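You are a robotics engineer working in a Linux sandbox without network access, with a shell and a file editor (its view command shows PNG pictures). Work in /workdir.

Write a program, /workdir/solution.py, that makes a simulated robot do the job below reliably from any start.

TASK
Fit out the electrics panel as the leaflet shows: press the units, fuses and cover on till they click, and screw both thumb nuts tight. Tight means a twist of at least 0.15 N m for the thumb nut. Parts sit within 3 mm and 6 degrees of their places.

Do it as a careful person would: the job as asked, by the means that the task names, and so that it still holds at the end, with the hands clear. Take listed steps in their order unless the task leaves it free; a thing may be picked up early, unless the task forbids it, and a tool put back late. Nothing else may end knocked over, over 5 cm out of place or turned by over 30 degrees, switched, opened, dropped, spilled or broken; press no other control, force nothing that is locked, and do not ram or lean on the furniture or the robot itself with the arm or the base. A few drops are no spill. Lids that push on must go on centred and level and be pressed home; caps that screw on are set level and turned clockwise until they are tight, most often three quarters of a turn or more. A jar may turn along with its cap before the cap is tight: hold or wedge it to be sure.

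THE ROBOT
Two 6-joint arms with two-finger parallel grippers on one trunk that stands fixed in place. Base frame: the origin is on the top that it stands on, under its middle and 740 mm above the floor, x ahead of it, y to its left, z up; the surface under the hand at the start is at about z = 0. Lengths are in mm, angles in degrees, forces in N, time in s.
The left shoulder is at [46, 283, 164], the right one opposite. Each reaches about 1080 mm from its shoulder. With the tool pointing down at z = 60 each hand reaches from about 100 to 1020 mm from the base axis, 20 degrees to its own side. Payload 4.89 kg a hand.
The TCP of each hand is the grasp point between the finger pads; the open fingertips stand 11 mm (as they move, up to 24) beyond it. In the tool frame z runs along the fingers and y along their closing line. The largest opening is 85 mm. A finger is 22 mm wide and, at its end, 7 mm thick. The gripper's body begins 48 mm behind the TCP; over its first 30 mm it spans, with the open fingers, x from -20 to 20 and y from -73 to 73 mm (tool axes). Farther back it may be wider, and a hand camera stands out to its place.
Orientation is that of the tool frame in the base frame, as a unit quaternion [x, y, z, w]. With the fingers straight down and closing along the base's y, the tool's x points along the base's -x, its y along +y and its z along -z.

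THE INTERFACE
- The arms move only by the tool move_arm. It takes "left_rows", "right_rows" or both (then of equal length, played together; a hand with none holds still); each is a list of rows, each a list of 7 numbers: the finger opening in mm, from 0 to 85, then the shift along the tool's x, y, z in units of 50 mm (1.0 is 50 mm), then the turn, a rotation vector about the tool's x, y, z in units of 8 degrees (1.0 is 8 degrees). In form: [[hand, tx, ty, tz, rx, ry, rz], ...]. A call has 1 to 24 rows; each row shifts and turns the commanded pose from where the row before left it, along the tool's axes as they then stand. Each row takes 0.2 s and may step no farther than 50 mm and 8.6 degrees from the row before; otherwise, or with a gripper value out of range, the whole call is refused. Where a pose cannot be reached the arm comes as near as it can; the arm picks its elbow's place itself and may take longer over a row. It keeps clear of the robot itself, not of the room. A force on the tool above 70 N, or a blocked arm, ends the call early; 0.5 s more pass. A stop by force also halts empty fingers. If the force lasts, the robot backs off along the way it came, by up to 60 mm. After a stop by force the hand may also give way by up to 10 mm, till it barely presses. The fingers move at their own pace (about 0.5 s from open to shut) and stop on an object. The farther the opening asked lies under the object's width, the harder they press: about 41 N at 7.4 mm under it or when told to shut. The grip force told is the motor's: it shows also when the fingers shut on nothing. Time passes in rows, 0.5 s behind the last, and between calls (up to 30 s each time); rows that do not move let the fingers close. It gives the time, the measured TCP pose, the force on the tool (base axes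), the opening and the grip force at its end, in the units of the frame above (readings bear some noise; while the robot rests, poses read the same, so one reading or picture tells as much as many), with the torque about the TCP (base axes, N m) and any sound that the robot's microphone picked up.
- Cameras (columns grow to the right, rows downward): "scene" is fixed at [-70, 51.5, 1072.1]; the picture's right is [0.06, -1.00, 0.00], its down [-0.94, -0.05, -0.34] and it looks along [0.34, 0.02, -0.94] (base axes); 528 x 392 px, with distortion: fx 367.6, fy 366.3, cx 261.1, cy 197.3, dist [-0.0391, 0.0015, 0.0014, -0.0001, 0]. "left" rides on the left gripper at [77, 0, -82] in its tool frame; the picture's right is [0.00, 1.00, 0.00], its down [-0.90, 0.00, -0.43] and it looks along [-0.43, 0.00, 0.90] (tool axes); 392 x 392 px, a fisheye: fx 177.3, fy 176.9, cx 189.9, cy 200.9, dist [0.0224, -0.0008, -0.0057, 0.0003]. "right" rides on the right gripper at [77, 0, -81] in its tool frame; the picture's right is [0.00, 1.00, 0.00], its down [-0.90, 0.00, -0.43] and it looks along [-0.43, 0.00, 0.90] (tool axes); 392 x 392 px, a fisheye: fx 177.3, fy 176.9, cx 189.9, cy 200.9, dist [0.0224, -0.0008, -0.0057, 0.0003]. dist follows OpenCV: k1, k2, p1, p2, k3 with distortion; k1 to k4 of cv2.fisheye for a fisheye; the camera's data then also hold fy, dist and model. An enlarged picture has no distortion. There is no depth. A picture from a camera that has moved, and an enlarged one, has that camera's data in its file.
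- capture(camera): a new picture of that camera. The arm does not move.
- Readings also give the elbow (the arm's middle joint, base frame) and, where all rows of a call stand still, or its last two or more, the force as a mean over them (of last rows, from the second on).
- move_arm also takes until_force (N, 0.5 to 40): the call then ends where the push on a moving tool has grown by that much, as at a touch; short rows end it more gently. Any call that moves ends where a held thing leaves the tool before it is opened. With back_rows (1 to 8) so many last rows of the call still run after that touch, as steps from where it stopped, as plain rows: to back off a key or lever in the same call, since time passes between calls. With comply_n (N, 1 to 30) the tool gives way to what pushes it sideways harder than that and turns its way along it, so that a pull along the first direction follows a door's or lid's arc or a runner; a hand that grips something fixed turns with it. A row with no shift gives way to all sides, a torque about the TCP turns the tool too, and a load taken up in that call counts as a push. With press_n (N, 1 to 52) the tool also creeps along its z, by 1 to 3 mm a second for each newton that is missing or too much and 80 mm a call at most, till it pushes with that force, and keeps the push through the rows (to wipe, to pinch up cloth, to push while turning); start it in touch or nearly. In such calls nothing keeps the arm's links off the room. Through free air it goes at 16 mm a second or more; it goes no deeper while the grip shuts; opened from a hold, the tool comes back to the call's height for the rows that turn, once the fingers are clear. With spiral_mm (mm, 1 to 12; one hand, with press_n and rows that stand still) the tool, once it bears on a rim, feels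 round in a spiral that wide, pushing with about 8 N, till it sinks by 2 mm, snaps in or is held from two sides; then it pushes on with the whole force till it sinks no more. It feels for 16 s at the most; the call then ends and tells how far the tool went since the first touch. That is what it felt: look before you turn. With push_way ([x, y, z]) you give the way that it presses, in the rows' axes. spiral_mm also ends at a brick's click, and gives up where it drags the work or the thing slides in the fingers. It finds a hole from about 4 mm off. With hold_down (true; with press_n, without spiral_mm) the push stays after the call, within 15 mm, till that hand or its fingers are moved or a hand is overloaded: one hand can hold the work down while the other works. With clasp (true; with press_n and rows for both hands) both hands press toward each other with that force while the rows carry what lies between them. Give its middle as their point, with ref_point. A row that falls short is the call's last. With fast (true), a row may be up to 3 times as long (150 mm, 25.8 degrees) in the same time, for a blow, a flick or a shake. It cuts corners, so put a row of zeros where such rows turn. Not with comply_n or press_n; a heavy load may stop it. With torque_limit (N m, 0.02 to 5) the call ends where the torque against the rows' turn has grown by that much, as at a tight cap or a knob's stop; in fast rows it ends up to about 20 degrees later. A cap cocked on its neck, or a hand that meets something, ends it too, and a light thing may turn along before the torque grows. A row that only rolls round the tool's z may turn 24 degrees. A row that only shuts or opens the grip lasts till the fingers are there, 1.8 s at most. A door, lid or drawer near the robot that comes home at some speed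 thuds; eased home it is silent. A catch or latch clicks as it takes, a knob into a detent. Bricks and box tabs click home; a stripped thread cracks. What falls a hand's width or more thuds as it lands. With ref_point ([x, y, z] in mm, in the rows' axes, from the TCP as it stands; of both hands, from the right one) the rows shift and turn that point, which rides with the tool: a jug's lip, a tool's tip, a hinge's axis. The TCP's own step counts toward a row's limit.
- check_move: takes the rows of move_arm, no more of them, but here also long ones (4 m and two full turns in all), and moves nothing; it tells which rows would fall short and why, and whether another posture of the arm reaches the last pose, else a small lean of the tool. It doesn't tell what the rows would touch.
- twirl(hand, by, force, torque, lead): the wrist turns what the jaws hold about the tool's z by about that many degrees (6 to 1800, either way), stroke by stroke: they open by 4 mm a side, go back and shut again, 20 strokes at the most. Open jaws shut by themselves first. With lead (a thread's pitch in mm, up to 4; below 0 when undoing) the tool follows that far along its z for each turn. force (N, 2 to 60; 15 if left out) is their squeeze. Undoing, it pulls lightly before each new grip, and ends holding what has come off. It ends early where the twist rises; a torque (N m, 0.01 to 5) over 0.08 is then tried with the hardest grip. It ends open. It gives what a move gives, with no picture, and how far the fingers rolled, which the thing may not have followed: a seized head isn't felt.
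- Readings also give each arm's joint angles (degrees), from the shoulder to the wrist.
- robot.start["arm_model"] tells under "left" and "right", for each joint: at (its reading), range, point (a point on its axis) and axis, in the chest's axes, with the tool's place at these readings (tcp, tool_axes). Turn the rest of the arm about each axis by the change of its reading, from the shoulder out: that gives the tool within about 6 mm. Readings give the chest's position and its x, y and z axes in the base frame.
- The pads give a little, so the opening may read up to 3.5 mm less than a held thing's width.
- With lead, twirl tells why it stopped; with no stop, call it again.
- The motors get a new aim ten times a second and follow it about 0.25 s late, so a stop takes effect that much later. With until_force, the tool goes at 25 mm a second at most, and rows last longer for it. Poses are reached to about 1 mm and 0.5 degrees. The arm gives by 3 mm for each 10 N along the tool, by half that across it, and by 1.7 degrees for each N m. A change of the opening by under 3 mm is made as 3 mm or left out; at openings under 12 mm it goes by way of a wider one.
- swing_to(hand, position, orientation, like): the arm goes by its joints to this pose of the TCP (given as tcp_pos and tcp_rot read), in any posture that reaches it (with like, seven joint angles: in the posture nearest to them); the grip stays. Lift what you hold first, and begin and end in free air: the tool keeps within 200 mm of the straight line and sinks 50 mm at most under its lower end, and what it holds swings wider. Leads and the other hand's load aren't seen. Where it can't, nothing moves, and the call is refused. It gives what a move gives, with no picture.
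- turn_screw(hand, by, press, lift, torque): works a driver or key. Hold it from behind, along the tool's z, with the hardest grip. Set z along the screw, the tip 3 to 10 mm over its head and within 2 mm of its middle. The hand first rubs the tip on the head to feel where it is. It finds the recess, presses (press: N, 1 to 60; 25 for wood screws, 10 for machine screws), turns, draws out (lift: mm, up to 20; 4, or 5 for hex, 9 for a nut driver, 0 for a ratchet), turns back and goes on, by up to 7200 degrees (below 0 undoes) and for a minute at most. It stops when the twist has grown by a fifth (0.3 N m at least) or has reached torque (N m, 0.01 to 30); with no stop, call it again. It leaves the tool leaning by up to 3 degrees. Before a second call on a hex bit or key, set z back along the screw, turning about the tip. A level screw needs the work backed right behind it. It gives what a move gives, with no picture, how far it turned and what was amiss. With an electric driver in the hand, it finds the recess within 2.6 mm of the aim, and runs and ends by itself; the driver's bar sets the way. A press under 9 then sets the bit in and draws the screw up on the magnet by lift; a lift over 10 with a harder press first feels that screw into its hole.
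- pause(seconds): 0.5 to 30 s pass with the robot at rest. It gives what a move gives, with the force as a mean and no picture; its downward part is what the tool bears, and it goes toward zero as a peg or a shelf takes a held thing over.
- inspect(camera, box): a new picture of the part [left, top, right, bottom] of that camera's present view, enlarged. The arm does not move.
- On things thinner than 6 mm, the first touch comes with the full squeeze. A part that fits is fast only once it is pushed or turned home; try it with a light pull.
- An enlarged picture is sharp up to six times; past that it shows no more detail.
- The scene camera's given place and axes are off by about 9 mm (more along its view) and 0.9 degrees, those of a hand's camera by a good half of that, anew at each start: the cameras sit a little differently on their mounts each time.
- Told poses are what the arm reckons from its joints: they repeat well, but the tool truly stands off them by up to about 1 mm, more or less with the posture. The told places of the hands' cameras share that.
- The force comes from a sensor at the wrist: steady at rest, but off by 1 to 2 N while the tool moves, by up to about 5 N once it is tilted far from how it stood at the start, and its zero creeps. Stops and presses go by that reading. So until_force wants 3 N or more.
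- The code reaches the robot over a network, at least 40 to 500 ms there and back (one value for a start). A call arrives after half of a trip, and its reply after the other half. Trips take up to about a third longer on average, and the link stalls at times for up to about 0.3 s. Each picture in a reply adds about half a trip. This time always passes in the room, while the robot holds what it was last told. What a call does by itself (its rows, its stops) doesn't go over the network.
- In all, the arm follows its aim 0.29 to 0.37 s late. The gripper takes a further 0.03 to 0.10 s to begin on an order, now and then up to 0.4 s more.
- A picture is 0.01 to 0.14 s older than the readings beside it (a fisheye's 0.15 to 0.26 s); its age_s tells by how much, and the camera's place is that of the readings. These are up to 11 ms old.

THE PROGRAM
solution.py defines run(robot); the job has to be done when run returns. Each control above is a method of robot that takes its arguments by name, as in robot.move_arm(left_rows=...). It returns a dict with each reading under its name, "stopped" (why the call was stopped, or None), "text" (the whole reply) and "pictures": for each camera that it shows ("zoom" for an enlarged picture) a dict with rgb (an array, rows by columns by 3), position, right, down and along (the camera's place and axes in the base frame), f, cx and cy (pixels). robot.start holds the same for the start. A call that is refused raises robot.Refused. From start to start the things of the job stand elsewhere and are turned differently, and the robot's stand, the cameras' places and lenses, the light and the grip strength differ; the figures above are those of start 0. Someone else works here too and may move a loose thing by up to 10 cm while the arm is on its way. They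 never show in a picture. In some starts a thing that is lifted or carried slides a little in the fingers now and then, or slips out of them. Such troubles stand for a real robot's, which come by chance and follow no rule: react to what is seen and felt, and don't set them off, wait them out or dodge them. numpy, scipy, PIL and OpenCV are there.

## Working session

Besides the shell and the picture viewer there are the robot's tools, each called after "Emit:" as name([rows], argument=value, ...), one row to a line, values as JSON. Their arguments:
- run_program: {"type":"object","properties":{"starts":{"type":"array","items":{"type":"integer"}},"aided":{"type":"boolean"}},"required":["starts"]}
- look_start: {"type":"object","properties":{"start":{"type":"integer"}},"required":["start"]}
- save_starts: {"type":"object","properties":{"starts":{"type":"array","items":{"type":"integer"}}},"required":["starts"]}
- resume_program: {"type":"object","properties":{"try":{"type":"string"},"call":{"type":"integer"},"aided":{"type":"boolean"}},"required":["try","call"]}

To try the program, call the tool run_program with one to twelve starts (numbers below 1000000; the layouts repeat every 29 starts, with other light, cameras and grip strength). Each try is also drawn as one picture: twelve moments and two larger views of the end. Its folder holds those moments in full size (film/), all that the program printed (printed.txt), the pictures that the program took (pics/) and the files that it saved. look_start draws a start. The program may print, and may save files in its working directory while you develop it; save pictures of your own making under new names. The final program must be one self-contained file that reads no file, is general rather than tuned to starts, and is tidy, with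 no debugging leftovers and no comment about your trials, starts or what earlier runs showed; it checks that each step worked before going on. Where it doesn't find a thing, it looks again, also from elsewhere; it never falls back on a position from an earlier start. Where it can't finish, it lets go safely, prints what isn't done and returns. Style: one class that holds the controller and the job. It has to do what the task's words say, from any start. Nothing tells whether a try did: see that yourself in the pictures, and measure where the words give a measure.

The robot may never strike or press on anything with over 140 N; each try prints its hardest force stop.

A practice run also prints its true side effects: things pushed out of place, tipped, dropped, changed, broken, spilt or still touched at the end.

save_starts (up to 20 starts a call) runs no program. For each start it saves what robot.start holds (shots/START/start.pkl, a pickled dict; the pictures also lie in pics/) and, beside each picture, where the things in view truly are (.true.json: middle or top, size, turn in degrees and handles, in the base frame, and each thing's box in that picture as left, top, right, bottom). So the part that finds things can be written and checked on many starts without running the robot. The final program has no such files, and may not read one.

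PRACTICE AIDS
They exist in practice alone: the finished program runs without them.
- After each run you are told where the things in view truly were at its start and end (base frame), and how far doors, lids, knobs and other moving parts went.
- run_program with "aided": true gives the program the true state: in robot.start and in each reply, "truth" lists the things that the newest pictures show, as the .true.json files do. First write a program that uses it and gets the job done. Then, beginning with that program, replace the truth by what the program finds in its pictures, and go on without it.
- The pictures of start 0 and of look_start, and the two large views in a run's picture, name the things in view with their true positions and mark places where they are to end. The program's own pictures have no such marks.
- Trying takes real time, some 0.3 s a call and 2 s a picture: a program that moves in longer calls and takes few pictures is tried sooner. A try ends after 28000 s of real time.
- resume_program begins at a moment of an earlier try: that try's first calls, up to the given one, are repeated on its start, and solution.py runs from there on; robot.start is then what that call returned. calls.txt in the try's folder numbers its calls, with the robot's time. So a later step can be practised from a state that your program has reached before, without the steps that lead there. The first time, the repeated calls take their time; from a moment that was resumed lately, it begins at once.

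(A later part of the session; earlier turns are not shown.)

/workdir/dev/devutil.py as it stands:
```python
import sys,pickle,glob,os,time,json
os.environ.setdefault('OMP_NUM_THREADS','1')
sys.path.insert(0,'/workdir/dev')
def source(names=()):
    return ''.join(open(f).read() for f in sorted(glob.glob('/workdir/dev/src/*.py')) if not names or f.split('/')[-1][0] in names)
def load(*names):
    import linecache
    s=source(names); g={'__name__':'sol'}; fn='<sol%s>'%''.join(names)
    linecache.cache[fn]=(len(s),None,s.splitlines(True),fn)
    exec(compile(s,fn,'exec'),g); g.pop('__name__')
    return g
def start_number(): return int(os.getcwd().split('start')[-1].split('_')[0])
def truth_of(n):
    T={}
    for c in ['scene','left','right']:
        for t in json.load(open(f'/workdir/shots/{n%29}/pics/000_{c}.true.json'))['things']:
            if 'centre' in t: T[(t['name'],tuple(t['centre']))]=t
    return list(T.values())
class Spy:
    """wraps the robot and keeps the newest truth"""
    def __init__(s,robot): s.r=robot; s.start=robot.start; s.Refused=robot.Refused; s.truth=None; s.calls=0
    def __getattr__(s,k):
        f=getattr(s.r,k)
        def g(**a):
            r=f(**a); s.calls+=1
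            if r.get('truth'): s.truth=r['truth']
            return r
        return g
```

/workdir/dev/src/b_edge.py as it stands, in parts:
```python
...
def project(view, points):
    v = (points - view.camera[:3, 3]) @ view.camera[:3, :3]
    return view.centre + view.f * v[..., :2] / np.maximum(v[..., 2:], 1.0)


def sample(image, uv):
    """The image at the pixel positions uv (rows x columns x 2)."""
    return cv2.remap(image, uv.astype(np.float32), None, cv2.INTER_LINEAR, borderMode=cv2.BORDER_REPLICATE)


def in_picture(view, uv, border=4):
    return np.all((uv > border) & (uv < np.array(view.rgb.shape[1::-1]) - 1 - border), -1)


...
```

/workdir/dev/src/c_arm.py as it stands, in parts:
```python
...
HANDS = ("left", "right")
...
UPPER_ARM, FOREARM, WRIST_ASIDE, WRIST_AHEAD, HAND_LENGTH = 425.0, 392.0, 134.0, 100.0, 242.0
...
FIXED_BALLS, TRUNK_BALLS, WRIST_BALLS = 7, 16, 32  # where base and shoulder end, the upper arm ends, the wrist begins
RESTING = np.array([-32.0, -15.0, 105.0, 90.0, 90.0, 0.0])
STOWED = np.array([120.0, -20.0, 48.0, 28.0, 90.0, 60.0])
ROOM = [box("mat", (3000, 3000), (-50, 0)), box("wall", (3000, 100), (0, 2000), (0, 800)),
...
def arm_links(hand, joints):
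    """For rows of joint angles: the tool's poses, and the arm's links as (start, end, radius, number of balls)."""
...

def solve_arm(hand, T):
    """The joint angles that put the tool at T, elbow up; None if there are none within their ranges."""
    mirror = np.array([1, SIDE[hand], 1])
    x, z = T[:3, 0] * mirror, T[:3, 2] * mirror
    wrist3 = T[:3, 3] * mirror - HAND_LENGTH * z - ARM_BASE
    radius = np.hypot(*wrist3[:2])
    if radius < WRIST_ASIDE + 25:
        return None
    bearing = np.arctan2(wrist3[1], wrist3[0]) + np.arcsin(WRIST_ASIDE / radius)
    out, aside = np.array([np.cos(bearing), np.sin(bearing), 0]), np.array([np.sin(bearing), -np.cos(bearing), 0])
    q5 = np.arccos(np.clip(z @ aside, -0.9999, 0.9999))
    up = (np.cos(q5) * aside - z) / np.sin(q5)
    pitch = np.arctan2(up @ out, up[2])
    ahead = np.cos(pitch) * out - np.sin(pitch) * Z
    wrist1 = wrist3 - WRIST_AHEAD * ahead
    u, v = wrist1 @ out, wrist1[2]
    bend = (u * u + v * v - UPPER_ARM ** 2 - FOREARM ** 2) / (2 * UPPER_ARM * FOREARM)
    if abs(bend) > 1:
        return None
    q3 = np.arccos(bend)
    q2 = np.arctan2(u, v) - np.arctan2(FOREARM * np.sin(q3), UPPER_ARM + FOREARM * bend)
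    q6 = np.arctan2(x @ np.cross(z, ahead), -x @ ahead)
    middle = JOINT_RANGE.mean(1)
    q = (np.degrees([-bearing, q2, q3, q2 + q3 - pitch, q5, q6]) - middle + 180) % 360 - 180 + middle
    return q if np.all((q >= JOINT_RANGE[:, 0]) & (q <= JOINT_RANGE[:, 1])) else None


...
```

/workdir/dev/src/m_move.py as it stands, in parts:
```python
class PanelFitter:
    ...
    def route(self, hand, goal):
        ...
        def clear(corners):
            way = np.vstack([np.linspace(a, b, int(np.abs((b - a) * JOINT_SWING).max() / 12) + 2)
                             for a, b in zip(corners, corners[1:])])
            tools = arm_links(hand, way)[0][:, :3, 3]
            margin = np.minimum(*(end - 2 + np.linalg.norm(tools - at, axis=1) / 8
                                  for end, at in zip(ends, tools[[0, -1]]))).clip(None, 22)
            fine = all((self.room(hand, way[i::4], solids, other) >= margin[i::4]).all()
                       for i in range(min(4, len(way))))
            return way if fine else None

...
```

Emit:
run_program(starts=[1,2,3,4,5,6,7,9,10,12,16,21], aided=true)

```text
start 1: the program ran to its end; ended at 201 s after 126 calls; force stops 0; side effects: none; picture: runs/013_start1/film.png
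truly, at the start (base frame, mm): bike battery middle [476.0, 347.0, 58.0], turned -16.0 degrees; battery clamp bar middle [348.0, 317.0, 26.0], turned -90.0 degrees; thumb nut middle [174.0, 57.0, 7.0], turned 81.0 degrees; thumb nut middle [234.0, 170.0, 19.0], turned -23.0 degrees; red blade fuse middle [276.0, 411.0, 15.0], turned 130.0 degrees; blue blade fuse middle [174.0, 229.0, 3.0], turned -9.0 degrees; yellow blade fuse middle [226.0, 130.0, 15.0], turned -115.0 degrees; green blade fuse middle [136.0, 317.0, 3.0], turned 159.0 degrees; fuse cover middle [203.0, -144.0, 25.0], turned -9.0 degrees; ignition unit middle [398.0, -176.0, 38.0], turned -81.0 degrees; finned regulator middle [494.0, -256.0, 25.0], turned 171.0 degrees; starter relay middle [332.0, -212.0, 26.0], turned 151.0 degrees; flasher can middle [328.0, -307.0, 27.0], turned 39.0 degrees; electrics leaflet middle [627.0, 58.0, 133.0], turned -91.0 degrees; electrics panel middle [363.0, 55.0, 76.0], turned -90.0 degrees; electrics board middle [343.0, 55.0, 11.0], turned -90.0 degrees
truly, at the end (base frame, mm): bike battery middle [476.0, 347.0, 58.0], turned -16.0 degrees; battery clamp bar middle [348.0, 317.0, 26.0], turned -90.0 degrees; thumb nut middle [174.0, 57.0, 7.0], turned 81.0 degrees; thumb nut middle [234.0, 170.0, 19.0], turned -23.0 degrees; red blade fuse middle [276.0, 411.0, 15.0], turned 130.0 degrees; blue blade fuse middle [174.0, 229.0, 3.0], turned -9.0 degrees; yellow blade fuse middle [226.0, 130.0, 15.0], turned -115.0 degrees; green blade fuse middle [136.0, 317.0, 3.0], turned 159.0 degrees; fuse cover middle [203.0, -144.0, 25.0], turned -9.0 degrees; ignition unit middle [398.0, -176.0, 38.0], turned -81.0 degrees; finned regulator middle [494.0, -256.0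, 25.0], turned 171.0 degrees; starter relay middle [332.0, -212.0, 26.0], turned 151.0 degrees; flasher can middle [328.0, -307.0, 27.0], turned 39.0 degrees; electrics panel middle [363.0, 55.0, 76.0], turned -90.0 degrees; electrics board middle [343.0, 55.0, 11.0], turned -90.0 degrees; electrics leaflet middle [627.0, 58.0, 133.0], turned -91.0 degrees

start 2: the program ran to its end; ended at 237 s after 136 calls; force stops 0; side effects: none; picture: runs/013_start2/film.png
truly, at the start (base frame, mm): bike battery middle [439.0, 243.0, 58.0], turned -19.0 degrees; battery clamp bar middle [348.0, 217.0, 26.0], turned -90.0 degrees; thumb nut middle [147.0, 325.0, 7.0], turned 61.0 degrees; thumb nut middle [203.0, -110.0, 19.0], turned 67.0 degrees; red blade fuse middle [149.0, 69.0, 3.0], turned -141.0 degrees; blue blade fuse middle [289.0, 187.0, 15.0], turned 15.0 degrees; yellow blade fuse middle [179.0, 300.0, 8.0], turned -171.0 degrees; green blade fuse middle [297.0, 154.0, 15.0], turned -76.0 degrees; fuse cover middle [155.0, -246.0, 20.0], turned -177.0 degrees; ignition unit middle [467.0, -237.0, 38.0], turned 71.0 degrees; finned regulator middle [340.0, -326.0, 25.0], turned 172.0 degrees; starter relay middle [311.0, -245.0, 26.0], turned 36.0 degrees; flasher can middle [342.0, -395.0, 27.0], turned 87.0 degrees; electrics leaflet middle [625.0, -55.0, 133.0], turned -90.0 degrees; electrics panel middle [363.0, -45.0, 76.0], turned -90.0 degrees; electrics board middle [343.0, -45.0, 11.0], turned -90.0 degrees
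truly, at the end (base frame, mm): bike battery middle [439.0, 243.0, 58.0], turned -19.0 degrees; battery clamp bar middle [348.0, 217.0, 26.0], turned -90.0 degrees; thumb nut middle [147.0, 325.0, 7.0], turned 61.0 degrees; thumb nut middle [203.0, -110.0, 19.0], turned 67.0 degrees; red blade fuse middle [149.0, 69.0, 3.0], turned -141.0 degrees; blue blade fuse middle [289.0, 187.0, 15.0], turned 15.0 degrees; yellow blade fuse middle [179.0, 300.0, 8.0], turned -171.0 degrees; green blade fuse middle [297.0, 154.0, 15.0], turned -76.0 degrees; fuse cover middle [155.0, -246.0, 20.0], turned -177.0 degrees; ignition unit middle [467.0, -237.0, 38.0], turned 71.0 degrees; finned regulator middle [340.0, -326.0, 25.0], turned 172.0 degrees; starter relay middle [311.0, -245.0, 26.0], turned 36.0 degrees; flasher can middle [342.0, -395.0, 27.0], turned 87.0 degrees; electrics panel middle [363.0, -45.0, 76.0], turned -90.0 degrees; electrics board middle [343.0, -45.0, 11.0], turned -90.0 degrees; electrics leaflet middle [625.0, -55.0, 133.0], turned -90.0 degrees

start 3: the program ran to its end; ended at 216 s after 128 calls; force stops 0; side effects: none; picture: runs/013_start3/film.png
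truly, at the start (base frame, mm): bike battery middle [434.0, 143.0, 58.0], turned 134.0 degrees; battery clamp bar middle [348.0, 117.0, 26.0], turned -90.0 degrees; thumb nut middle [248.0, 237.0, 11.0], turned -174.0 degrees; thumb nut middle [142.0, 236.0, 7.0], turned -25.0 degrees; red blade fuse middle [226.0, -34.0, 15.0], turned 29.0 degrees; blue blade fuse middle [290.0, 139.0, 15.0], turned -23.0 degrees; yellow blade fuse middle [217.0, -199.0, 15.0], turned 91.0 degrees; green blade fuse middle [166.0, 91.0, 3.0], turned -85.0 degrees; fuse cover middle [233.0, -410.0, 25.0], turned -90.0 degrees; ignition unit middle [438.0, -370.0, 39.0], turned -90.0 degrees; finned regulator middle [514.0, -437.0, 21.0], turned 153.0 degrees; starter relay middle [377.0, -397.0, 26.0], turned -91.0 degrees; flasher can middle [349.0, -509.0, 27.0], turned -163.0 degrees; electrics leaflet middle [617.0, -162.0, 133.0], turned -90.0 degrees; electrics panel middle [363.0, -145.0, 76.0], turned -90.0 degrees; electrics board middle [343.0, -145.0, 11.0], turned -90.0 degrees
truly, at the end (base frame, mm): bike battery middle [434.0, 143.0, 58.0], turned 134.0 degrees; battery clamp bar middle [348.0, 117.0, 26.0], turned -90.0 degrees; thumb nut middle [248.0, 237.0, 11.0], turned -174.0 degrees; thumb nut middle [142.0, 236.0, 7.0], turned -25.0 degrees; red blade fuse middle [226.0, -34.0, 15.0], turned 29.0 degrees; blue blade fuse middle [290.0, 139.0, 15.0], turned -23.0 degrees; yellow blade fuse middle [217.0, -199.0, 15.0], turned 91.0 degrees; green blade fuse middle [166.0, 91.0, 3.0], turned -85.0 degrees; fuse cover middle [233.0, -410.0, 25.0], turned -90.0 degrees; ignition unit middle [438.0, -370.0, 39.0], turned -90.0 degrees; finned regulator middle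 [514.0, -437.0, 21.0], turned 153.0 degrees; starter relay middle [377.0, -397.0, 26.0], turned -91.0 degrees; flasher can middle [349.0, -509.0, 27.0], turned -163.0 degrees; blue work shirt middle [372.0, 390.0, 48.0], its own corners (two of the hem, then the upper outer ends) [[358.0, 483.0, 8.0], [392.0, 380.0, 6.0], [237.0, 461.0, 16.0], [428.0, 463.0, 5.0]], the middle of its top edge [346.0, 277.0, 8.0], 12% lying open; orange washing basket middle [350.0, 380.0, 43.0], turned -87.0 degrees; electrics panel middle [363.0, -145.0, 76.0], turned -90.0 degrees
ERR the left hand falls short
thumb nut 0

start 4: the program ran to its end; ended at 278 s after 135 calls; force stops 0; side effects: none; picture: runs/013_start4/film.png
truly, at the start (base frame, mm): bike battery middle [441.0, 261.0, 58.0], turned 146.0 degrees; battery clamp bar middle [348.0, 217.0, 26.0], turned -90.0 degrees; thumb nut middle [205.0, 125.0, 19.0], turned -116.0 degrees; thumb nut middle [128.0, 186.0, 7.0], turned -16.0 degrees; red blade fuse middle [243.0, 59.0, 15.0], turned -40.0 degrees; blue blade fuse middle [217.0, -33.0, 15.0], turned 9.0 degrees; yellow blade fuse middle [310.0, 353.0, 3.0], turned -126.0 degrees; green blade fuse middle [131.0, 221.0, 3.0], turned -107.0 degrees; fuse cover middle [233.0, -310.0, 25.0], turned -90.0 degrees; ignition unit middle [485.0, -291.0, 24.0], turned 172.0 degrees; finned regulator middle [516.0, -389.0, 20.0], turned -12.0 degrees; starter relay middle [348.0, -307.0, 26.0], turned 71.0 degrees; flasher can middle [377.0, -451.0, 22.0], turned -76.0 degrees; electrics leaflet middle [626.0, -37.0, 133.0], turned -92.0 degrees; electrics panel middle [363.0, -45.0, 76.0], turned -90.0 degrees; blue work shirt middle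 [374.0, 490.0, 48.0], its own corners (two of the hem, then the upper outer ends) [[365.0, 584.0, 8.0], [393.0, 480.0, 6.0], [243.0, 569.0, 16.0], [434.0, 560.0, 5.0]], the middle of its top edge [341.0, 379.0, 8.0], 12% lying open
truly, at the end (base frame, mm): bike battery middle [441.0, 261.0, 58.0], turned 146.0 degrees; battery clamp bar middle [348.0, 217.0, 26.0], turned -90.0 degrees; thumb nut middle [205.0, 125.0, 19.0], turned -116.0 degrees; thumb nut middle [128.0, 186.0, 7.0], turned -16.0 degrees; red blade fuse middle [243.0, 59.0, 15.0], turned -40.0 degrees; blue blade fuse middle [217.0, -33.0, 15.0], turned 9.0 degrees; yellow blade fuse middle [310.0, 353.0, 3.0], turned -126.0 degrees; green blade fuse middle [131.0, 221.0, 3.0], turned -107.0 degrees; fuse cover middle [233.0, -310.0, 25.0], turned -90.0 degrees; ignition unit middle [485.0, -291.0, 24.0], turned 172.0 degrees; finned regulator middle [516.0, -389.0, 20.0], turned -12.0 degrees; starter relay middle [348.0, -307.0, 26.0], turned 71.0 degrees; flasher can middle [377.0, -451.0, 22.0], turned -76.0 degrees; electrics panel middle [363.0, -45.0, 76.0], turned -90.0 degrees; electrics board middle [343.0, -45.0, 11.0], turned -90.0 degrees; electrics leaflet middle [626.0, -37.0, 133.0], turned -92.0 degrees

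start 5: the program ran to its end; ended at 198 s after 127 calls; force stops 0; side effects: none; picture: runs/013_start5/film.png
truly, at the start (base frame, mm): bike battery middle [473.0, 344.0, 58.0], turned -164.0 degrees; battery clamp bar middle [348.0, 317.0, 26.0], turned -90.0 degrees; thumb nut middle [163.0, 68.0, 7.0], turned 171.0 degrees; thumb nut middle [260.0, 361.0, 19.0], turned -5.0 degrees; red blade fuse middle [214.0, 130.0, 15.0], turned 170.0 degrees; blue blade fuse middle [124.0, 273.0, 3.0], turned -107.0 degrees; yellow blade fuse middle [220.0, 89.0, 15.0], turned 53.0 degrees; green blade fuse middle [163.0, 0.0, 3.0], turned 115.0 degrees; fuse cover middle [142.0, -113.0, 19.0], turned 177.0 degrees; ignition unit middle [508.0, -148.0, 21.0], turned -90.0 degrees; finned regulator middle [521.0, -255.0, 18.0], turned -67.0 degrees; starter relay middle [393.0, -166.0, 26.0], turned 50.0 degrees; flasher can middle [457.0, -444.0, 15.0], turned -90.0 degrees; electrics leaflet middle [619.0, 44.0, 133.0], turned -88.0 degrees; blue work shirt middle [385.0, 565.0, 48.0], its own corners (two of the hem, then the upper outer ends) [[376.0, 659.0, 8.0], [404.0, 554.0, 6.0], [253.0, 643.0, 16.0], [444.0, 635.0, 5.0]], the middle of its top edge [353.0, 453.0, 8.0], 12% lying open; orange washing basket middle [362.0, 556.0, 43.0], turned -90.0 degrees
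truly, at the end (base frame, mm): bike battery middle [473.0, 344.0, 58.0], turned -164.0 degrees; battery clamp bar middle [348.0, 317.0, 26.0], turned -90.0 degrees; thumb nut middle [163.0, 68.0, 7.0], turned 171.0 degrees; thumb nut middle [260.0, 361.0, 19.0], turned -5.0 degrees; red blade fuse middle [214.0, 130.0, 15.0], turned 170.0 degrees; blue blade fuse middle [124.0, 273.0, 3.0], turned -107.0 degrees; yellow blade fuse middle [220.0, 89.0, 15.0], turned 53.0 degrees; green blade fuse middle [163.0, 0.0, 3.0], turned 115.0 degrees; fuse cover middle [142.0, -113.0, 19.0], turned 177.0 degrees; ignition unit middle [508.0, -148.0, 21.0], turned -90.0 degrees; finned regulator middle [521.0, -255.0, 18.0], turned -67.0 degrees; starter relay middle [393.0, -166.0, 26.0], turned 50.0 degrees; flasher can middle [457.0, -444.0, 15.0], turned -90.0 degrees; electrics leaflet middle [619.0, 44.0, 133.0], turned -88.0 degrees

start 6: the program ran to its end; ended at 216 s after 105 calls; force stops 0; side effects: none; picture: runs/013_start6/film.png
truly, at the start (base frame, mm): bike battery middle [486.0, 226.0, 58.0], turned 159.0 degrees; battery clamp bar middle [348.0, 217.0, 26.0], turned -90.0 degrees; thumb nut middle [167.0, 213.0, 7.0], turned 24.0 degrees; thumb nut middle [152.0, 6.0, 7.0], turned -135.0 degrees; red blade fuse middle [159.0, -67.0, 3.0], turned -15.0 degrees; blue blade fuse middle [217.0, 42.0, 15.0], turned -36.0 degrees; yellow blade fuse middle [240.0, 90.0, 15.0], turned 130.0 degrees; green blade fuse middle [141.0, 335.0, 3.0], turned 89.0 degrees; fuse cover middle [233.0, -310.0, 25.0], turned -90.0 degrees; ignition unit middle [481.0, -265.0, 24.0], turned 97.0 degrees; finned regulator middle [409.0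, -368.0, 34.0], turned 170.0 degrees; starter relay middle [376.0, -237.0, 26.0], turned 49.0 degrees; flasher can middle [611.0, -334.0, 15.0], turned 18.0 degrees; electrics leaflet middle [618.0, -45.0, 133.0], turned -90.0 degrees; electrics panel middle [363.0, -45.0, 76.0], turned -90.0 degrees; electrics board middle [343.0, -45.0, 11.0], turned -90.0 degrees
truly, at the end (base frame, mm): bike battery middle [486.0, 226.0, 58.0], turned 159.0 degrees; battery clamp bar middle [348.0, 217.0, 26.0], turned -90.0 degrees; thumb nut middle [167.0, 213.0, 7.0], turned 24.0 degrees; thumb nut middle [152.0, 6.0, 7.0], turned -135.0 degrees; red blade fuse middle [159.0, -67.0, 3.0], turned -15.0 degrees; blue blade fuse middle [217.0, 42.0, 15.0], turned -36.0 degrees; yellow blade fuse middle [240.0, 90.0, 15.0], turned 130.0 degrees; green blade fuse middle [141.0, 335.0, 3.0], turned 89.0 degrees; fuse cover middle [233.0, -310.0, 25.0], turned -90.0 degrees; ignition unit middle [481.0, -265.0, 24.0], turned 97.0 degrees; finned regulator middle [409.0, -368.0, 34.0], turned 170.0 degrees; starter relay middle [376.0, -237.0, 26.0], turned 49.0 degrees; flasher can middle [611.0, -334.0, 15.0], turned 18.0 degrees; electrics board middle [343.0, -45.0, 11.0], turned -90.0 degrees; electrics panel middle [363.0, -45.0, 76.0], turned -90.0 degrees; orange washing basket middle [316.0, 489.0, 43.0], turned -88.0 degrees
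ERR there is no clear way for the left hand
red blade fuse 0
ERR there is no clear way for the left hand
starter relay 0
ERR there is no clear way for the left hand
ignition unit 0
ERR there is no clear way for the left hand
flasher can 0
ERR there is no clear way for the left hand
finned regulator 0

start 7: the program ran to its end; ended at 212 s after 130 calls; force stops 0; side effects: none; picture: runs/013_start7/film.png
truly, at the start (base frame, mm): bike battery middle [446.0, 296.0, 58.0], turned 37.0 degrees; battery clamp bar middle [348.0, 267.0, 26.0], turned -90.0 degrees; thumb nut middle [179.0, 367.0, 11.0], turned -98.0 degrees; thumb nut middle [158.0, 272.0, 7.0], turned -111.0 degrees; red blade fuse middle [138.0, 211.0, 3.0], turned 140.0 degrees; blue blade fuse middle [250.0, 187.0, 15.0], turned -156.0 degrees; yellow blade fuse middle [242.0, 51.0, 15.0], turned -42.0 degrees; green blade fuse middle [175.0, -5.0, 3.0], turned -36.0 degrees; fuse cover middle [176.0, -148.0, 23.0], turned 19.0 degrees; ignition unit middle [393.0, -245.0, 24.0], turned 104.0 degrees; finned regulator middle [432.0, -377.0, 21.0], turned 132.0 degrees; starter relay middle [469.0, -220.0, 26.0], turned -66.0 degrees; flasher can middle [334.0, -347.0, 29.0], turned -90.0 degrees; electrics leaflet middle [625.0, -30.0, 133.0], turned -88.0 degrees; electrics panel middle [363.0, 5.0, 76.0], turned -90.0 degrees
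truly, at the end (base frame, mm): bike battery middle [446.0, 296.0, 58.0], turned 37.0 degrees; battery clamp bar middle [348.0, 267.0, 26.0], turned -90.0 degrees; thumb nut middle [179.0, 367.0, 11.0], turned -98.0 degrees; thumb nut middle [158.0, 272.0, 7.0], turned -111.0 degrees; red blade fuse middle [138.0, 211.0, 3.0], turned 140.0 degrees; blue blade fuse middle [250.0, 187.0, 15.0], turned -156.0 degrees; yellow blade fuse middle [242.0, 51.0, 15.0], turned -42.0 degrees; green blade fuse middle [175.0, -5.0, 3.0], turned -36.0 degrees; fuse cover middle [176.0, -148.0, 23.0], turned 19.0 degrees; ignition unit middle [393.0, -245.0, 24.0], turned 104.0 degrees; finned regulator middle [432.0, -377.0, 21.0], turned 132.0 degrees; starter relay middle [469.0, -220.0, 26.0], turned -66.0 degrees; flasher can middle [334.0, -347.0, 29.0], turned -90.0 degrees; electrics panel middle [363.0, 5.0, 76.0], turned -90.0 degrees; electrics leaflet middle [625.0, -30.0, 133.0], turned -88.0 degrees; electrics board middle [343.0, 5.0, 11.0], turned -90.0 degrees

start 9: the program ran to its end; ended at 238 s after 135 calls; force stops 0; side effects: none; picture: runs/013_start9/film.png
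truly, at the start (base frame, mm): bike battery middle [429.0, 243.0, 58.0], turned -176.0 degrees; battery clamp bar middle [298.0, 217.0, 26.0], turned -90.0 degrees; thumb nut middle [185.0, 31.0, 19.0], turned 13.0 degrees; thumb nut middle [180.0, 320.0, 19.0], turned 81.0 degrees; red blade fuse middle [126.0, 200.0, 3.0], turned 7.0 degrees; blue blade fuse middle [209.0, 232.0, 15.0], turned 14.0 degrees; green blade fuse middle [149.0, 35.0, 15.0], turned -10.0 degrees; fuse cover middle [230.0, -227.0, 25.0], turned -8.0 degrees; ignition unit middle [437.0, -245.0, 24.0], turned 2.0 degrees; finned regulator middle [461.0, -342.0, 21.0], turned -135.0 degrees; starter relay middle [338.0, -292.0, 26.0], turned -29.0 degrees; flasher can middle [331.0, -385.0, 27.0], turned -67.0 degrees; electrics leaflet middle [576.0, -14.0, 133.0], turned -92.0 degrees; electrics panel middle [313.0, -45.0, 76.0], turned -90.0 degrees; blue work shirt middle [375.0, 494.0, 48.0], its own corners (two of the hem, then the upper outer ends) [[364.0, 588.0, 8.0], [395.0, 484.0, 6.0], [242.0, 570.0, 16.0], [433.0, 566.0, 5.0]], the middle of its top edge [345.0, 382.0, 8.0], 12% lying open; orange washing basket middle [353.0, 486.0, 43.0], turned -88.0 degrees
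truly, at the end (base frame, mm): bike battery middle [429.0, 243.0, 58.0], turned -176.0 degrees; battery clamp bar middle [298.0, 217.0, 26.0], turned -90.0 degrees; thumb nut middle [185.0, 31.0, 19.0], turned 13.0 degrees; thumb nut middle [180.0, 320.0, 19.0], turned 81.0 degrees; red blade fuse middle [126.0, 200.0, 3.0], turned 7.0 degrees; blue blade fuse middle [209.0, 232.0, 15.0], turned 14.0 degrees; yellow blade fuse middle [82.0, 9.0, 3.0], turned -173.0 degrees; green blade fuse middle [149.0, 35.0, 15.0], turned -10.0 degrees; fuse cover middle [230.0, -227.0, 25.0], turned -8.0 degrees; ignition unit middle [437.0, -245.0, 24.0], turned 2.0 degrees; finned regulator middle [461.0, -342.0, 21.0], turned -135.0 degrees; starter relay middle [338.0, -292.0, 26.0], turned -29.0 degrees; flasher can middle [331.0, -385.0, 27.0], turned -67.0 degrees; electrics panel middle [313.0, -45.0, 76.0], turned -90.0 degrees; electrics board middle [293.0, -45.0, 11.0], turned -90.0 degrees; electrics leaflet middle [576.0, -14.0, 133.0], turned -92.0 degrees

start 10: the program ran to its end; ended at 265 s after 136 calls; force stops 0; side effects: none; picture: runs/013_start10/film.png
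truly, at the start (base frame, mm): bike battery middle [473.0, 216.0, 58.0], turned -102.0 degrees; battery clamp bar middle [348.0, 217.0, 26.0], turned -90.0 degrees; thumb nut middle [276.0, 161.0, 19.0], turned -135.0 degrees; thumb nut middle [139.0, 248.0, 7.0], turned 177.0 degrees; red blade fuse middle [146.0, 59.0, 3.0], turned -99.0 degrees; blue blade fuse middle [164.0, 355.0, 3.0], turned 60.0 degrees; yellow blade fuse middle [235.0, -59.0, 15.0], turned -26.0 degrees; green blade fuse middle [155.0, -119.0, 3.0], turned -77.0 degrees; fuse cover middle [203.0, -215.0, 25.0], turned 110.0 degrees; ignition unit middle [483.0, -284.0, 24.0], turned 93.0 degrees; finned regulator middle [464.0, -405.0, 25.0], turned -146.0 degrees; starter relay middle [361.0, -308.0, 26.0], turned 15.0 degrees; flasher can middle [305.0, -447.0, 15.0], turned -103.0 degrees; electrics leaflet middle [620.0, -33.0, 133.0], turned -90.0 degrees; electrics panel middle [363.0, -45.0, 76.0], turned -90.0 degrees; electrics board middle [343.0, -45.0, 11.0], turned -90.0 degrees
truly, at the end (base frame, mm): bike battery middle [473.0, 216.0, 58.0], turned -102.0 degrees; battery clamp bar middle [348.0, 217.0, 26.0], turned -90.0 degrees; thumb nut middle [276.0, 161.0, 19.0], turned -135.0 degrees; thumb nut middle [139.0, 248.0, 7.0], turned 177.0 degrees; red blade fuse middle [146.0, 59.0, 3.0], turned -99.0 degrees; blue blade fuse middle [164.0, 355.0, 3.0], turned 60.0 degrees; yellow blade fuse middle [235.0, -59.0, 15.0], turned -26.0 degrees; green blade fuse middle [155.0, -119.0, 3.0], turned -77.0 degrees; fuse cover middle [203.0, -215.0, 25.0], turned 110.0 degrees; ignition unit middle [483.0, -284.0, 24.0], turned 93.0 degrees; finned regulator middle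 [464.0, -405.0, 25.0], turned -146.0 degrees; starter relay middle [361.0, -308.0, 26.0], turned 15.0 degrees; flasher can middle [305.0, -447.0, 15.0], turned -103.0 degrees; electrics leaflet middle [620.0, -33.0, 133.0], turned -90.0 degrees; electrics panel middle [363.0, -45.0, 76.0], turned -90.0 degrees; electrics board middle [343.0, -45.0, 11.0], turned -90.0 degrees

start 12: the program ran to its end; ended at 255 s after 134 calls; force stops 0; side effects: none; picture: runs/013_start12/film.png
truly, at the start (base frame, mm): bike battery middle [512.0, 281.0, 56.0], turned -142.0 degrees; battery clamp bar middle [348.0, 267.0, 26.0], turned -90.0 degrees; thumb nut middle [282.0, 196.0, 19.0], turned 88.0 degrees; thumb nut middle [138.0, 264.0, 7.0], turned 79.0 degrees; red blade fuse middle [106.0, 156.0, 3.0], turned -156.0 degrees; blue blade fuse middle [178.0, 381.0, 3.0], turned 54.0 degrees; yellow blade fuse middle [174.0, 419.0, 3.0], turned 130.0 degrees; green blade fuse middle [190.0, 46.0, 15.0], turned 175.0 degrees; fuse cover middle [233.0, -260.0, 25.0], turned -90.0 degrees; ignition unit middle [494.0, -189.0, 24.0], turned -88.0 degrees; finned regulator middle [507.0, -306.0, 22.0], turned 100.0 degrees; starter relay middle [392.0, -267.0, 26.0], turned 4.0 degrees; flasher can middle [389.0, -340.0, 27.0], turned 68.0 degrees; electrics leaflet middle [618.0, 5.0, 133.0], turned -90.0 degrees; electrics panel middle [363.0, 5.0, 76.0], turned -90.0 degrees; blue work shirt middle [424.0, 517.0, 48.0], its own corners (two of the hem, then the upper outer ends) [[419.0, 611.0, 8.0], [443.0, 506.0, 6.0], [296.0, 600.0, 16.0], [486.0, 584.0, 5.0]], the middle of its top edge [388.0, 407.0, 8.0], 12% lying open
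truly, at the end (base frame, mm): bike battery middle [512.0, 281.0, 56.0], turned -142.0 degrees; battery clamp bar middle [348.0, 267.0, 26.0], turned -90.0 degrees; thumb nut middle [282.0, 196.0, 19.0], turned 88.0 degrees; thumb nut middle [138.0, 264.0, 7.0], turned 79.0 degrees; red blade fuse middle [106.0, 156.0, 3.0], turned -156.0 degrees; blue blade fuse middle [178.0, 381.0, 3.0], turned 54.0 degrees; yellow blade fuse middle [174.0, 419.0, 3.0], turned 130.0 degrees; green blade fuse middle [190.0, 46.0, 15.0], turned 175.0 degrees; fuse cover middle [233.0, -260.0, 25.0], turned -90.0 degrees; ignition unit middle [494.0, -189.0, 24.0], turned -88.0 degrees; finned regulator middle [507.0, -306.0, 22.0], turned 100.0 degrees; starter relay middle [392.0, -267.0, 26.0], turned 4.0 degrees; flasher can middle [389.0, -340.0, 27.0], turned 68.0 degrees; electrics panel middle [363.0, 5.0, 76.0], turned -90.0 degrees; electrics board middle [343.0, 5.0, 11.0], turned -90.0 degrees; electrics leaflet middle [618.0, 5.0, 133.0], turned -90.0 degrees

start 16: the program ran to its end; ended at 248 s after 133 calls; force stops 0; side effects: none; picture: runs/013_start16/film.png
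truly, at the start (base frame, mm): bike battery middle [520.0, 326.0, 23.0], turned 96.0 degrees; battery clamp bar middle [298.0, 267.0, 26.0], turned -90.0 degrees; thumb nut middle [101.0, 87.0, 7.0], turned 46.0 degrees; thumb nut middle [118.0, 139.0, 7.0], turned 85.0 degrees; red blade fuse middle [195.0, -65.0, 15.0], turned -9.0 degrees; blue blade fuse middle [222.0, 369.0, 15.0], turned -118.0 degrees; yellow blade fuse middle [212.0, 271.0, 15.0], turned -5.0 degrees; green blade fuse middle [152.0, 33.0, 15.0], turned 33.0 degrees; fuse cover middle [79.0, -155.0, 13.0], turned 169.0 degrees; ignition unit middle [435.0, -217.0, 24.0], turned 127.0 degrees; finned regulator middle [465.0, -284.0, 18.0], turned -83.0 degrees; starter relay middle [339.0, -208.0, 26.0], turned 173.0 degrees; flasher can middle [307.0, -352.0, 27.0], turned 64.0 degrees; electrics leaflet middle [578.0, -22.0, 133.0], turned -91.0 degrees
truly, at the end (base frame, mm): bike battery middle [520.0, 326.0, 23.0], turned 96.0 degrees; battery clamp bar middle [298.0, 267.0, 26.0], turned -90.0 degrees; thumb nut middle [101.0, 87.0, 7.0], turned 46.0 degrees; thumb nut middle [118.0, 139.0, 7.0], turned 85.0 degrees; red blade fuse middle [195.0, -65.0, 15.0], turned -9.0 degrees; blue blade fuse middle [222.0, 369.0, 15.0], turned -118.0 degrees; yellow blade fuse middle [212.0, 271.0, 15.0], turned -5.0 degrees; green blade fuse middle [152.0, 33.0, 15.0], turned 33.0 degrees; fuse cover middle [79.0, -155.0, 13.0], turned 169.0 degrees; ignition unit middle [435.0, -217.0, 24.0], turned 127.0 degrees; finned regulator middle [465.0, -284.0, 18.0], turned -83.0 degrees; starter relay middle [339.0, -208.0, 26.0], turned 173.0 degrees; flasher can middle [307.0, -352.0, 27.0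], turned 64.0 degrees; electrics leaflet middle [578.0, -22.0, 133.0], turned -91.0 degrees; electrics panel middle [313.0, 5.0, 76.0], turned -90.0 degrees; blue work shirt middle [323.0, 531.0, 46.0], its own corners (two of the hem, then the upper outer ends) [[309.0, 626.0, 8.0], [344.0, 523.0, 6.0], [186.0, 600.0, 16.0], [380.0, 607.0, 5.0]], the middle of its top edge [297.0, 417.0, 8.0], 12% lying open

start 21: the program ran to its end; ended at 203 s after 128 calls; force stops 0; side effects: none; picture: runs/013_start21/film.png
truly, at the start (base frame, mm): bike battery middle [435.0, 350.0, 58.0], turned 73.0 degrees; battery clamp bar middle [348.0, 317.0, 26.0], turned -90.0 degrees; thumb nut middle [212.0, 114.0, 19.0], turned -177.0 degrees; thumb nut middle [186.0, 437.0, 12.0], turned -155.0 degrees; red blade fuse middle [148.0, 58.0, 3.0], turned 91.0 degrees; blue blade fuse middle [265.0, 340.0, 15.0], turned -109.0 degrees; yellow blade fuse middle [96.0, 208.0, 3.0], turned 159.0 degrees; green blade fuse middle [255.0, 250.0, 15.0], turned 96.0 degrees; fuse cover middle [175.0, -120.0, 22.0], turned 55.0 degrees; ignition unit middle [455.0, -115.0, 29.0], turned -1.0 degrees; finned regulator middle [378.0, -240.0, 25.0], turned 22.0 degrees; starter relay middle [486.0, -196.0, 26.0], turned -54.0 degrees; flasher can middle [554.0, -298.0, 15.0], turned 144.0 degrees; electrics leaflet middle [620.0, 54.0, 133.0], turned -87.0 degrees; blue work shirt middle [298.0, 602.0, 46.0], its own corners (two of the hem, then the upper outer ends) [[288.0, 699.0, 8.0], [318.0, 594.0, 6.0], [165.0, 679.0, 16.0], [358.0, 676.0, 5.0]], the middle of its top edge [266.0, 490.0, 8.0], 12% lying open; orange washing basket middle [278.0,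 597.0, 43.0], turned -89.0 degrees
truly, at the end (base frame, mm): bike battery middle [435.0, 350.0, 58.0], turned 73.0 degrees; battery clamp bar middle [348.0, 317.0, 26.0], turned -90.0 degrees; thumb nut middle [212.0, 114.0, 19.0], turned -177.0 degrees; thumb nut middle [186.0, 437.0, 12.0], turned -155.0 degrees; red blade fuse middle [148.0, 58.0, 3.0], turned 91.0 degrees; blue blade fuse middle [265.0, 340.0, 15.0], turned -109.0 degrees; yellow blade fuse middle [96.0, 208.0, 3.0], turned 159.0 degrees; green blade fuse middle [255.0, 250.0, 15.0], turned 96.0 degrees; fuse cover middle [175.0, -120.0, 22.0], turned 55.0 degrees; ignition unit middle [455.0, -115.0, 29.0], turned -1.0 degrees; finned regulator middle [378.0, -240.0, 25.0], turned 22.0 degrees; starter relay middle [486.0, -196.0, 26.0], turned -54.0 degrees; flasher can middle [554.0, -298.0, 15.0], turned 144.0 degrees; electrics panel middle [363.0, 55.0, 76.0], turned -90.0 degrees; electrics leaflet middle [620.0, 54.0, 133.0], turned -87.0 degrees; electrics board middle [343.0, 55.0, 11.0], turned -90.0 degrees
```

```bash
cd /workdir; head -c 600 runs/013_start6/calls.txt; echo; cat > dev/t_q.py <<'E'
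from devutil import *
globals().update(load())
np.set_printoptions(suppress=True,precision=0,linewidth=200)
for n in (6,):
    D=pickle.load(open(f'/workdir/data/{n}.pkl','rb'))
    for t,V in D['close']:
        print(t['name'],t['centre'],[(v.hand[0],solve_arm(v.hand,v.tool)) for v in V[-1:]], V[-1].arms[0][[20,32,47]] if V else '')
E
python3 dev/t_q.py | tr -d '\n' | sed 's/\]\] */]]\n/g'; grep -n -i -E "short|stop" runs/013_start3/calls.txt | head -5 | cut -c1-300
```

```text
1 2.0 s move_arm
2 4.2 s move_arm
3 4.5 s inspect
4 4.8 s inspect
5 5.2 s inspect
6 7.7 s move_arm
7 7.9 s inspect
8 8.3 s inspect
9 11.4 s move_arm
10 13.7 s move_arm
11 13.9 s inspect
12 14.3 s inspect
13 14.6 s inspect
14 17.2 s move_arm
15 17.4 s inspect
16 17.7 s inspect
17 18.1 s inspect
18 20.9 s move_arm
19 21.1 s inspect
20 21.5 s inspect
21 27.4 s move_arm
22 30.0 s move_arm
23 30.2 s inspect
24 30.6 s inspect
25 34.8 s move_arm
26 35.0 s inspect
27 35.3 s inspect
28 40.9 s move_arm
29 41.2 s inspect
30 41.5 s inspect
31 47.0 s move_arm
32 47.2 s inspect
33 47.6 s inspect
34 52.5 s m
bike battery [486.0, 226.0, 58.0] [('l', array([  5.,  -9., 119., 110.,  90., -24.]))] [[  97. -361.  164.] [ -34. -361.  574.] [ 335. -509.  574.]]
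battery clamp bar [348.0, 217.0, 26.0] [('l', array([ 15., -27., 135., 108.,  90.,  15.]))] [[  97. -361.  164.] [ -34. -361.  574.] [ 335. -509.  574.]]
yellow blade fuse [240.0, 90.0, 15.0] [('l', array([ 50.,  -0., 128., 127.,  90.,  21.]))] [[  97. -361.  164.] [ -34. -361.  574.] [ 335. -509.  574.]]
blue blade fuse [217.0, 42.0, 15.0] [('l', array([ 39.,  -1., 129., 128.,  90., -21.]))] [[  97. -361.  164.] [ -34. -361.  574.] [ 335. -509.  574.]]
thumb nut [152.0, 6.0, 7.0] [('l', array([ 61.,  10., 118., 127.,  90., -89.]))] [[  97. -361.  164.] [ -34. -361.  574.] [ 335. -509.  574.]]
fuse cover [233.0, -310.0, 25.0] [('l', array([  63.,   45.,   44.,   90.,   90., -147.]))] [[  -1. -455.  164.] [ 133. -547.  563.] [ -19. -422.  909.]]
green blade fuse [141.0, 335.0, 3.0] [('r', array([ 61.,  30.,  78., 108.,  90., 151.]))] [[  26.  359.  164.] [-148.  533.  517.] [-183.  473.  909.]]
thumb nut [167.0, 213.0, 7.0] [('r', array([ 75.,  16.,  97., 113.,  90., 136.]))] [[  26.  359.  164.] [-148.  533.  517.] [-182.  472.  909.]]
red blade fuse [159.0, -67.0, 3.0] [] starter relay [376.0, -237.0, 26.0] [] ignition unit [481.0, -265.0, 24.0] [] flasher can [611.0, -334.0, 15.0] [] finned regulator [409.0, -368.0, 34.0] [] 
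```

```bash
cd /workdir; python3 - <<'E'
s=open('dev/src/c_arm.py').read()
s=s.replace("STOWED = np.array([120.0, -20.0, 48.0, 28.0, 90.0, 60.0])","STOWED = np.array([122.0, -15.0, 50.0, 35.0, 90.0, 60.0])")
s=s.replace("if radius < WRIST_ASIDE + 25:","if radius < np.hypot(WRIST_ASIDE, LEAST_REACH):")
s=s.replace("RESTING = ","LEAST_REACH = 120.0  # with the wrist nearer to the base's axis the arm may flip over\nRESTING = ")
s=s.replace('''def solve_arm(''','''def wrist_reach(joints):
    _, q2, q3, q4, _, _ = np.radians(joints).T
    return UPPER_ARM * np.sin(q2) + FOREARM * np.sin(q2 + q3) + WRIST_AHEAD * np.cos(q2 + q3 - q4)


def solve_arm(''')
open('dev/src/c_arm.py','w').write(s)
s=open('dev/src/m_move.py').read()
s=s.replace('''            tools = arm_links(hand, way)[0][:, :3, 3]
''','''            if wrist_reach(way).min() < min(LEAST_REACH, wrist_reach(start)) - 5:
                return None
            tools = arm_links(hand, way)[0][:, :3, 3]
''')
open('dev/src/m_move.py','w').write(s)
E
cat > dev/t_col0.py <<'E'
from devutil import *
globals().update(load())
np.set_printoptions(suppress=True,precision=2,linewidth=200)
import collections
R=collections.defaultdict(list)
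for f in sorted(glob.glob('/workdir/data/*.pkl')):
    D=pickle.load(open(f,'rb')); P=[t for t in D['truth'] if t['name']=='electrics panel'][0]['centre']
    row=[]
    for h in HANDS:
        V=[v for v in D['survey'] if v.hand==h]
        for name,pts in [('mat',[(x,y,0) for x in(150,165,-200,-220) for y in range(-500,380,20) if x<0 or abs(y)>280]),('wood',[(x,y,12) for x in(110,120,-110) for y in range(-340,340,20)]),('dark',[(x,y,32) for x in(-10,0) for y in range(20,110,10)])]:
            pts=np.array(pts,float)+[P[0],P[1],0]; c=[]
            for v in V:
                uv=project(v,pts); ok=in_picture(v,uv); 
                if ok.any(): c.append(sample(v.rgb,uv[ok][None])[0])
            l=np.log(np.vstack(c)+12.); row.append(np.r_[np.median(l[:,0]-l[:,1]),np.median(l[:,2]-l[:,1]),np.median(l.mean(1))])
    print(D['start'],*row)
    for t,V in D['close']:
        for v in V:
            uv=project(v,np.array(t['centre'],float)+[0,0,(t['foot_top_z'][1]-t['centre'][2])*.8]); k=int(v.f/250*(2 if 'fuse' in t['name'] else 3)); u,w=uv.astype(int)
            l=np.log(v.rgb[max(w-k,0):w+k,max(u-k,0):u+k].reshape(-1,3)+12.); R[t['name']].append(np.r_[np.median(l[:,0]-l[:,1]),np.median(l[:,2]-l[:,1]),np.median(l.mean(1))])
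for k,v in R.items(): print(k,np.nanpercentile(v,[15,50,85],axis=0).T.ravel())
E
python3 dev/t_col0.py 2>&1 | grep -v Warn
```

```text
0 [-0.18 -0.14  4.8 ] [ 0.19 -0.25  4.88] [0.02 0.03 4.79] [-0.21 -0.17  4.84] [ 0.19 -0.29  4.83] [0.02 0.   4.22]
1 [-0.22 -0.12  4.82] [ 0.17 -0.21  4.88] [0.   0.05 4.98] [-0.28 -0.09  4.82] [ 0.13 -0.21  4.78] [-0.04  0.07  4.15]
10 [-0.2  -0.21  4.9 ] [ 0.2  -0.31  5.14] [ 0.03 -0.04  5.06] [-0.09 -0.24  5.02] [ 0.29 -0.35  5.1 ] [ 0.13 -0.07  4.45]
12 [-0.17 -0.15  4.75] [ 0.19 -0.26  4.82] [0.02 0.02 4.78] [-0.23 -0.13  4.82] [ 0.16 -0.25  4.85] [-0.01  0.03  4.23]
14 [-0.21 -0.22  4.81] [ 0.21 -0.3   4.49] [ 0.02 -0.02  4.49] [-0.22 -0.2   5.01] [ 0.21 -0.31  5.05] [ 0.04 -0.02  4.31]
16 [-0.13 -0.18  4.71] [ 0.22 -0.3   4.73] [ 0.03 -0.02  4.62] [-0.16 -0.2   4.69] [ 0.23 -0.32  4.7 ] [ 0.05 -0.03  4.08]
2 [-0.19 -0.14  4.68] [ 0.17 -0.24  4.8 ] [0.01 0.03 4.78] [-0.18 -0.17  4.82] [ 0.21 -0.29  4.92] [0.04 0.   4.26]
21 [-0.12 -0.21  4.83] [ 0.27 -0.31  4.73] [ 0.08 -0.03  4.73] [-0.12 -0.22  4.83] [ 0.28 -0.33  4.73] [ 0.13 -0.08  4.13]
3 [-0.22 -0.13  4.78] [ 0.16 -0.23  4.7 ] [-0.05  0.04  4.76] [-0.14 -0.18  4.94] [ 0.23 -0.27  4.69] [ 0.05 -0.02  4.19]
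4 [-0.18 -0.15  4.63] [ 0.2  -0.26  4.76] [0.02 0.02 4.58] [-0.18 -0.16  4.92] [ 0.2  -0.27  4.85] [0.03 0.   4.19]
5 [-0.18 -0.15  4.61] [ 0.17 -0.26  4.72] [-0.01  0.    4.55] [-0.19 -0.17  4.77] [ 0.19 -0.29  4.5 ] [ 0.03 -0.02  3.9 ]
6 [-0.2  -0.23  4.74] [ 0.22 -0.32  4.76] [ 0.04 -0.04  4.76] [-0.14 -0.25  4.94] [ 0.26 -0.35  4.84] [ 0.08 -0.07  4.18]
7 [-0.21 -0.13  4.82] [ 0.18 -0.22  4.83] [-0.01  0.05  4.89] [-0.21 -0.11  4.73] [ 0.19 -0.24  4.58] [0.03 0.02 3.98]
9 [-0.05 -0.1   4.59] [ 0.22 -0.27  4.91] [0.05 0.   4.73] [-0.11 -0.22  5.09] [ 0.26 -0.32  4.93] [ 0.09 -0.04  4.28]
bike battery [-0.5  -0.42 -0.21  0.42  0.55  0.61  4.52  4.69  4.88]
battery clamp bar [-0.01  0.01  0.03 -0.05 -0.01  0.01  4.99  5.12  5.43]
thumb nut [ 0.01  0.05  0.12 -0.08 -0.04  0.01  3.55  4.29  4.7 ]
green blade fuse [-0.76 -0.56 -0.18 -0.6  -0.46 -0.18  4.35  4.73  4.97]
blue blade fuse [-0.44 -0.29  0.01 -0.02  0.48  0.58  4.55  4.8   5.02]
red blade fuse [ 0.01  0.79  1.1  -0.15 -0.07 -0.02  4.38  4.69  5.07]
yellow blade fuse [ 0.    0.06  0.2  -1.34 -0.75 -0.16  4.58  5.09  5.36]
starter relay [-0.01  0.04  0.1  -0.06 -0.02  0.03  4.54  4.79  5.  ]
fuse cover [ 0.    0.03  0.07 -0.05 -0.01  0.02  4.54  4.74  4.93]
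ignition unit [-0.46 -0.23  0.03  0.    0.34  0.56  4.57  4.9   5.25]
finned regulator [-0.02  0.02  0.04 -0.07 -0.04  0.    5.3   5.51  5.55]
flasher can [ 0.03  0.23  0.47 -0.56 -0.32 -0.14  4.97  5.17  5.4 ]
```

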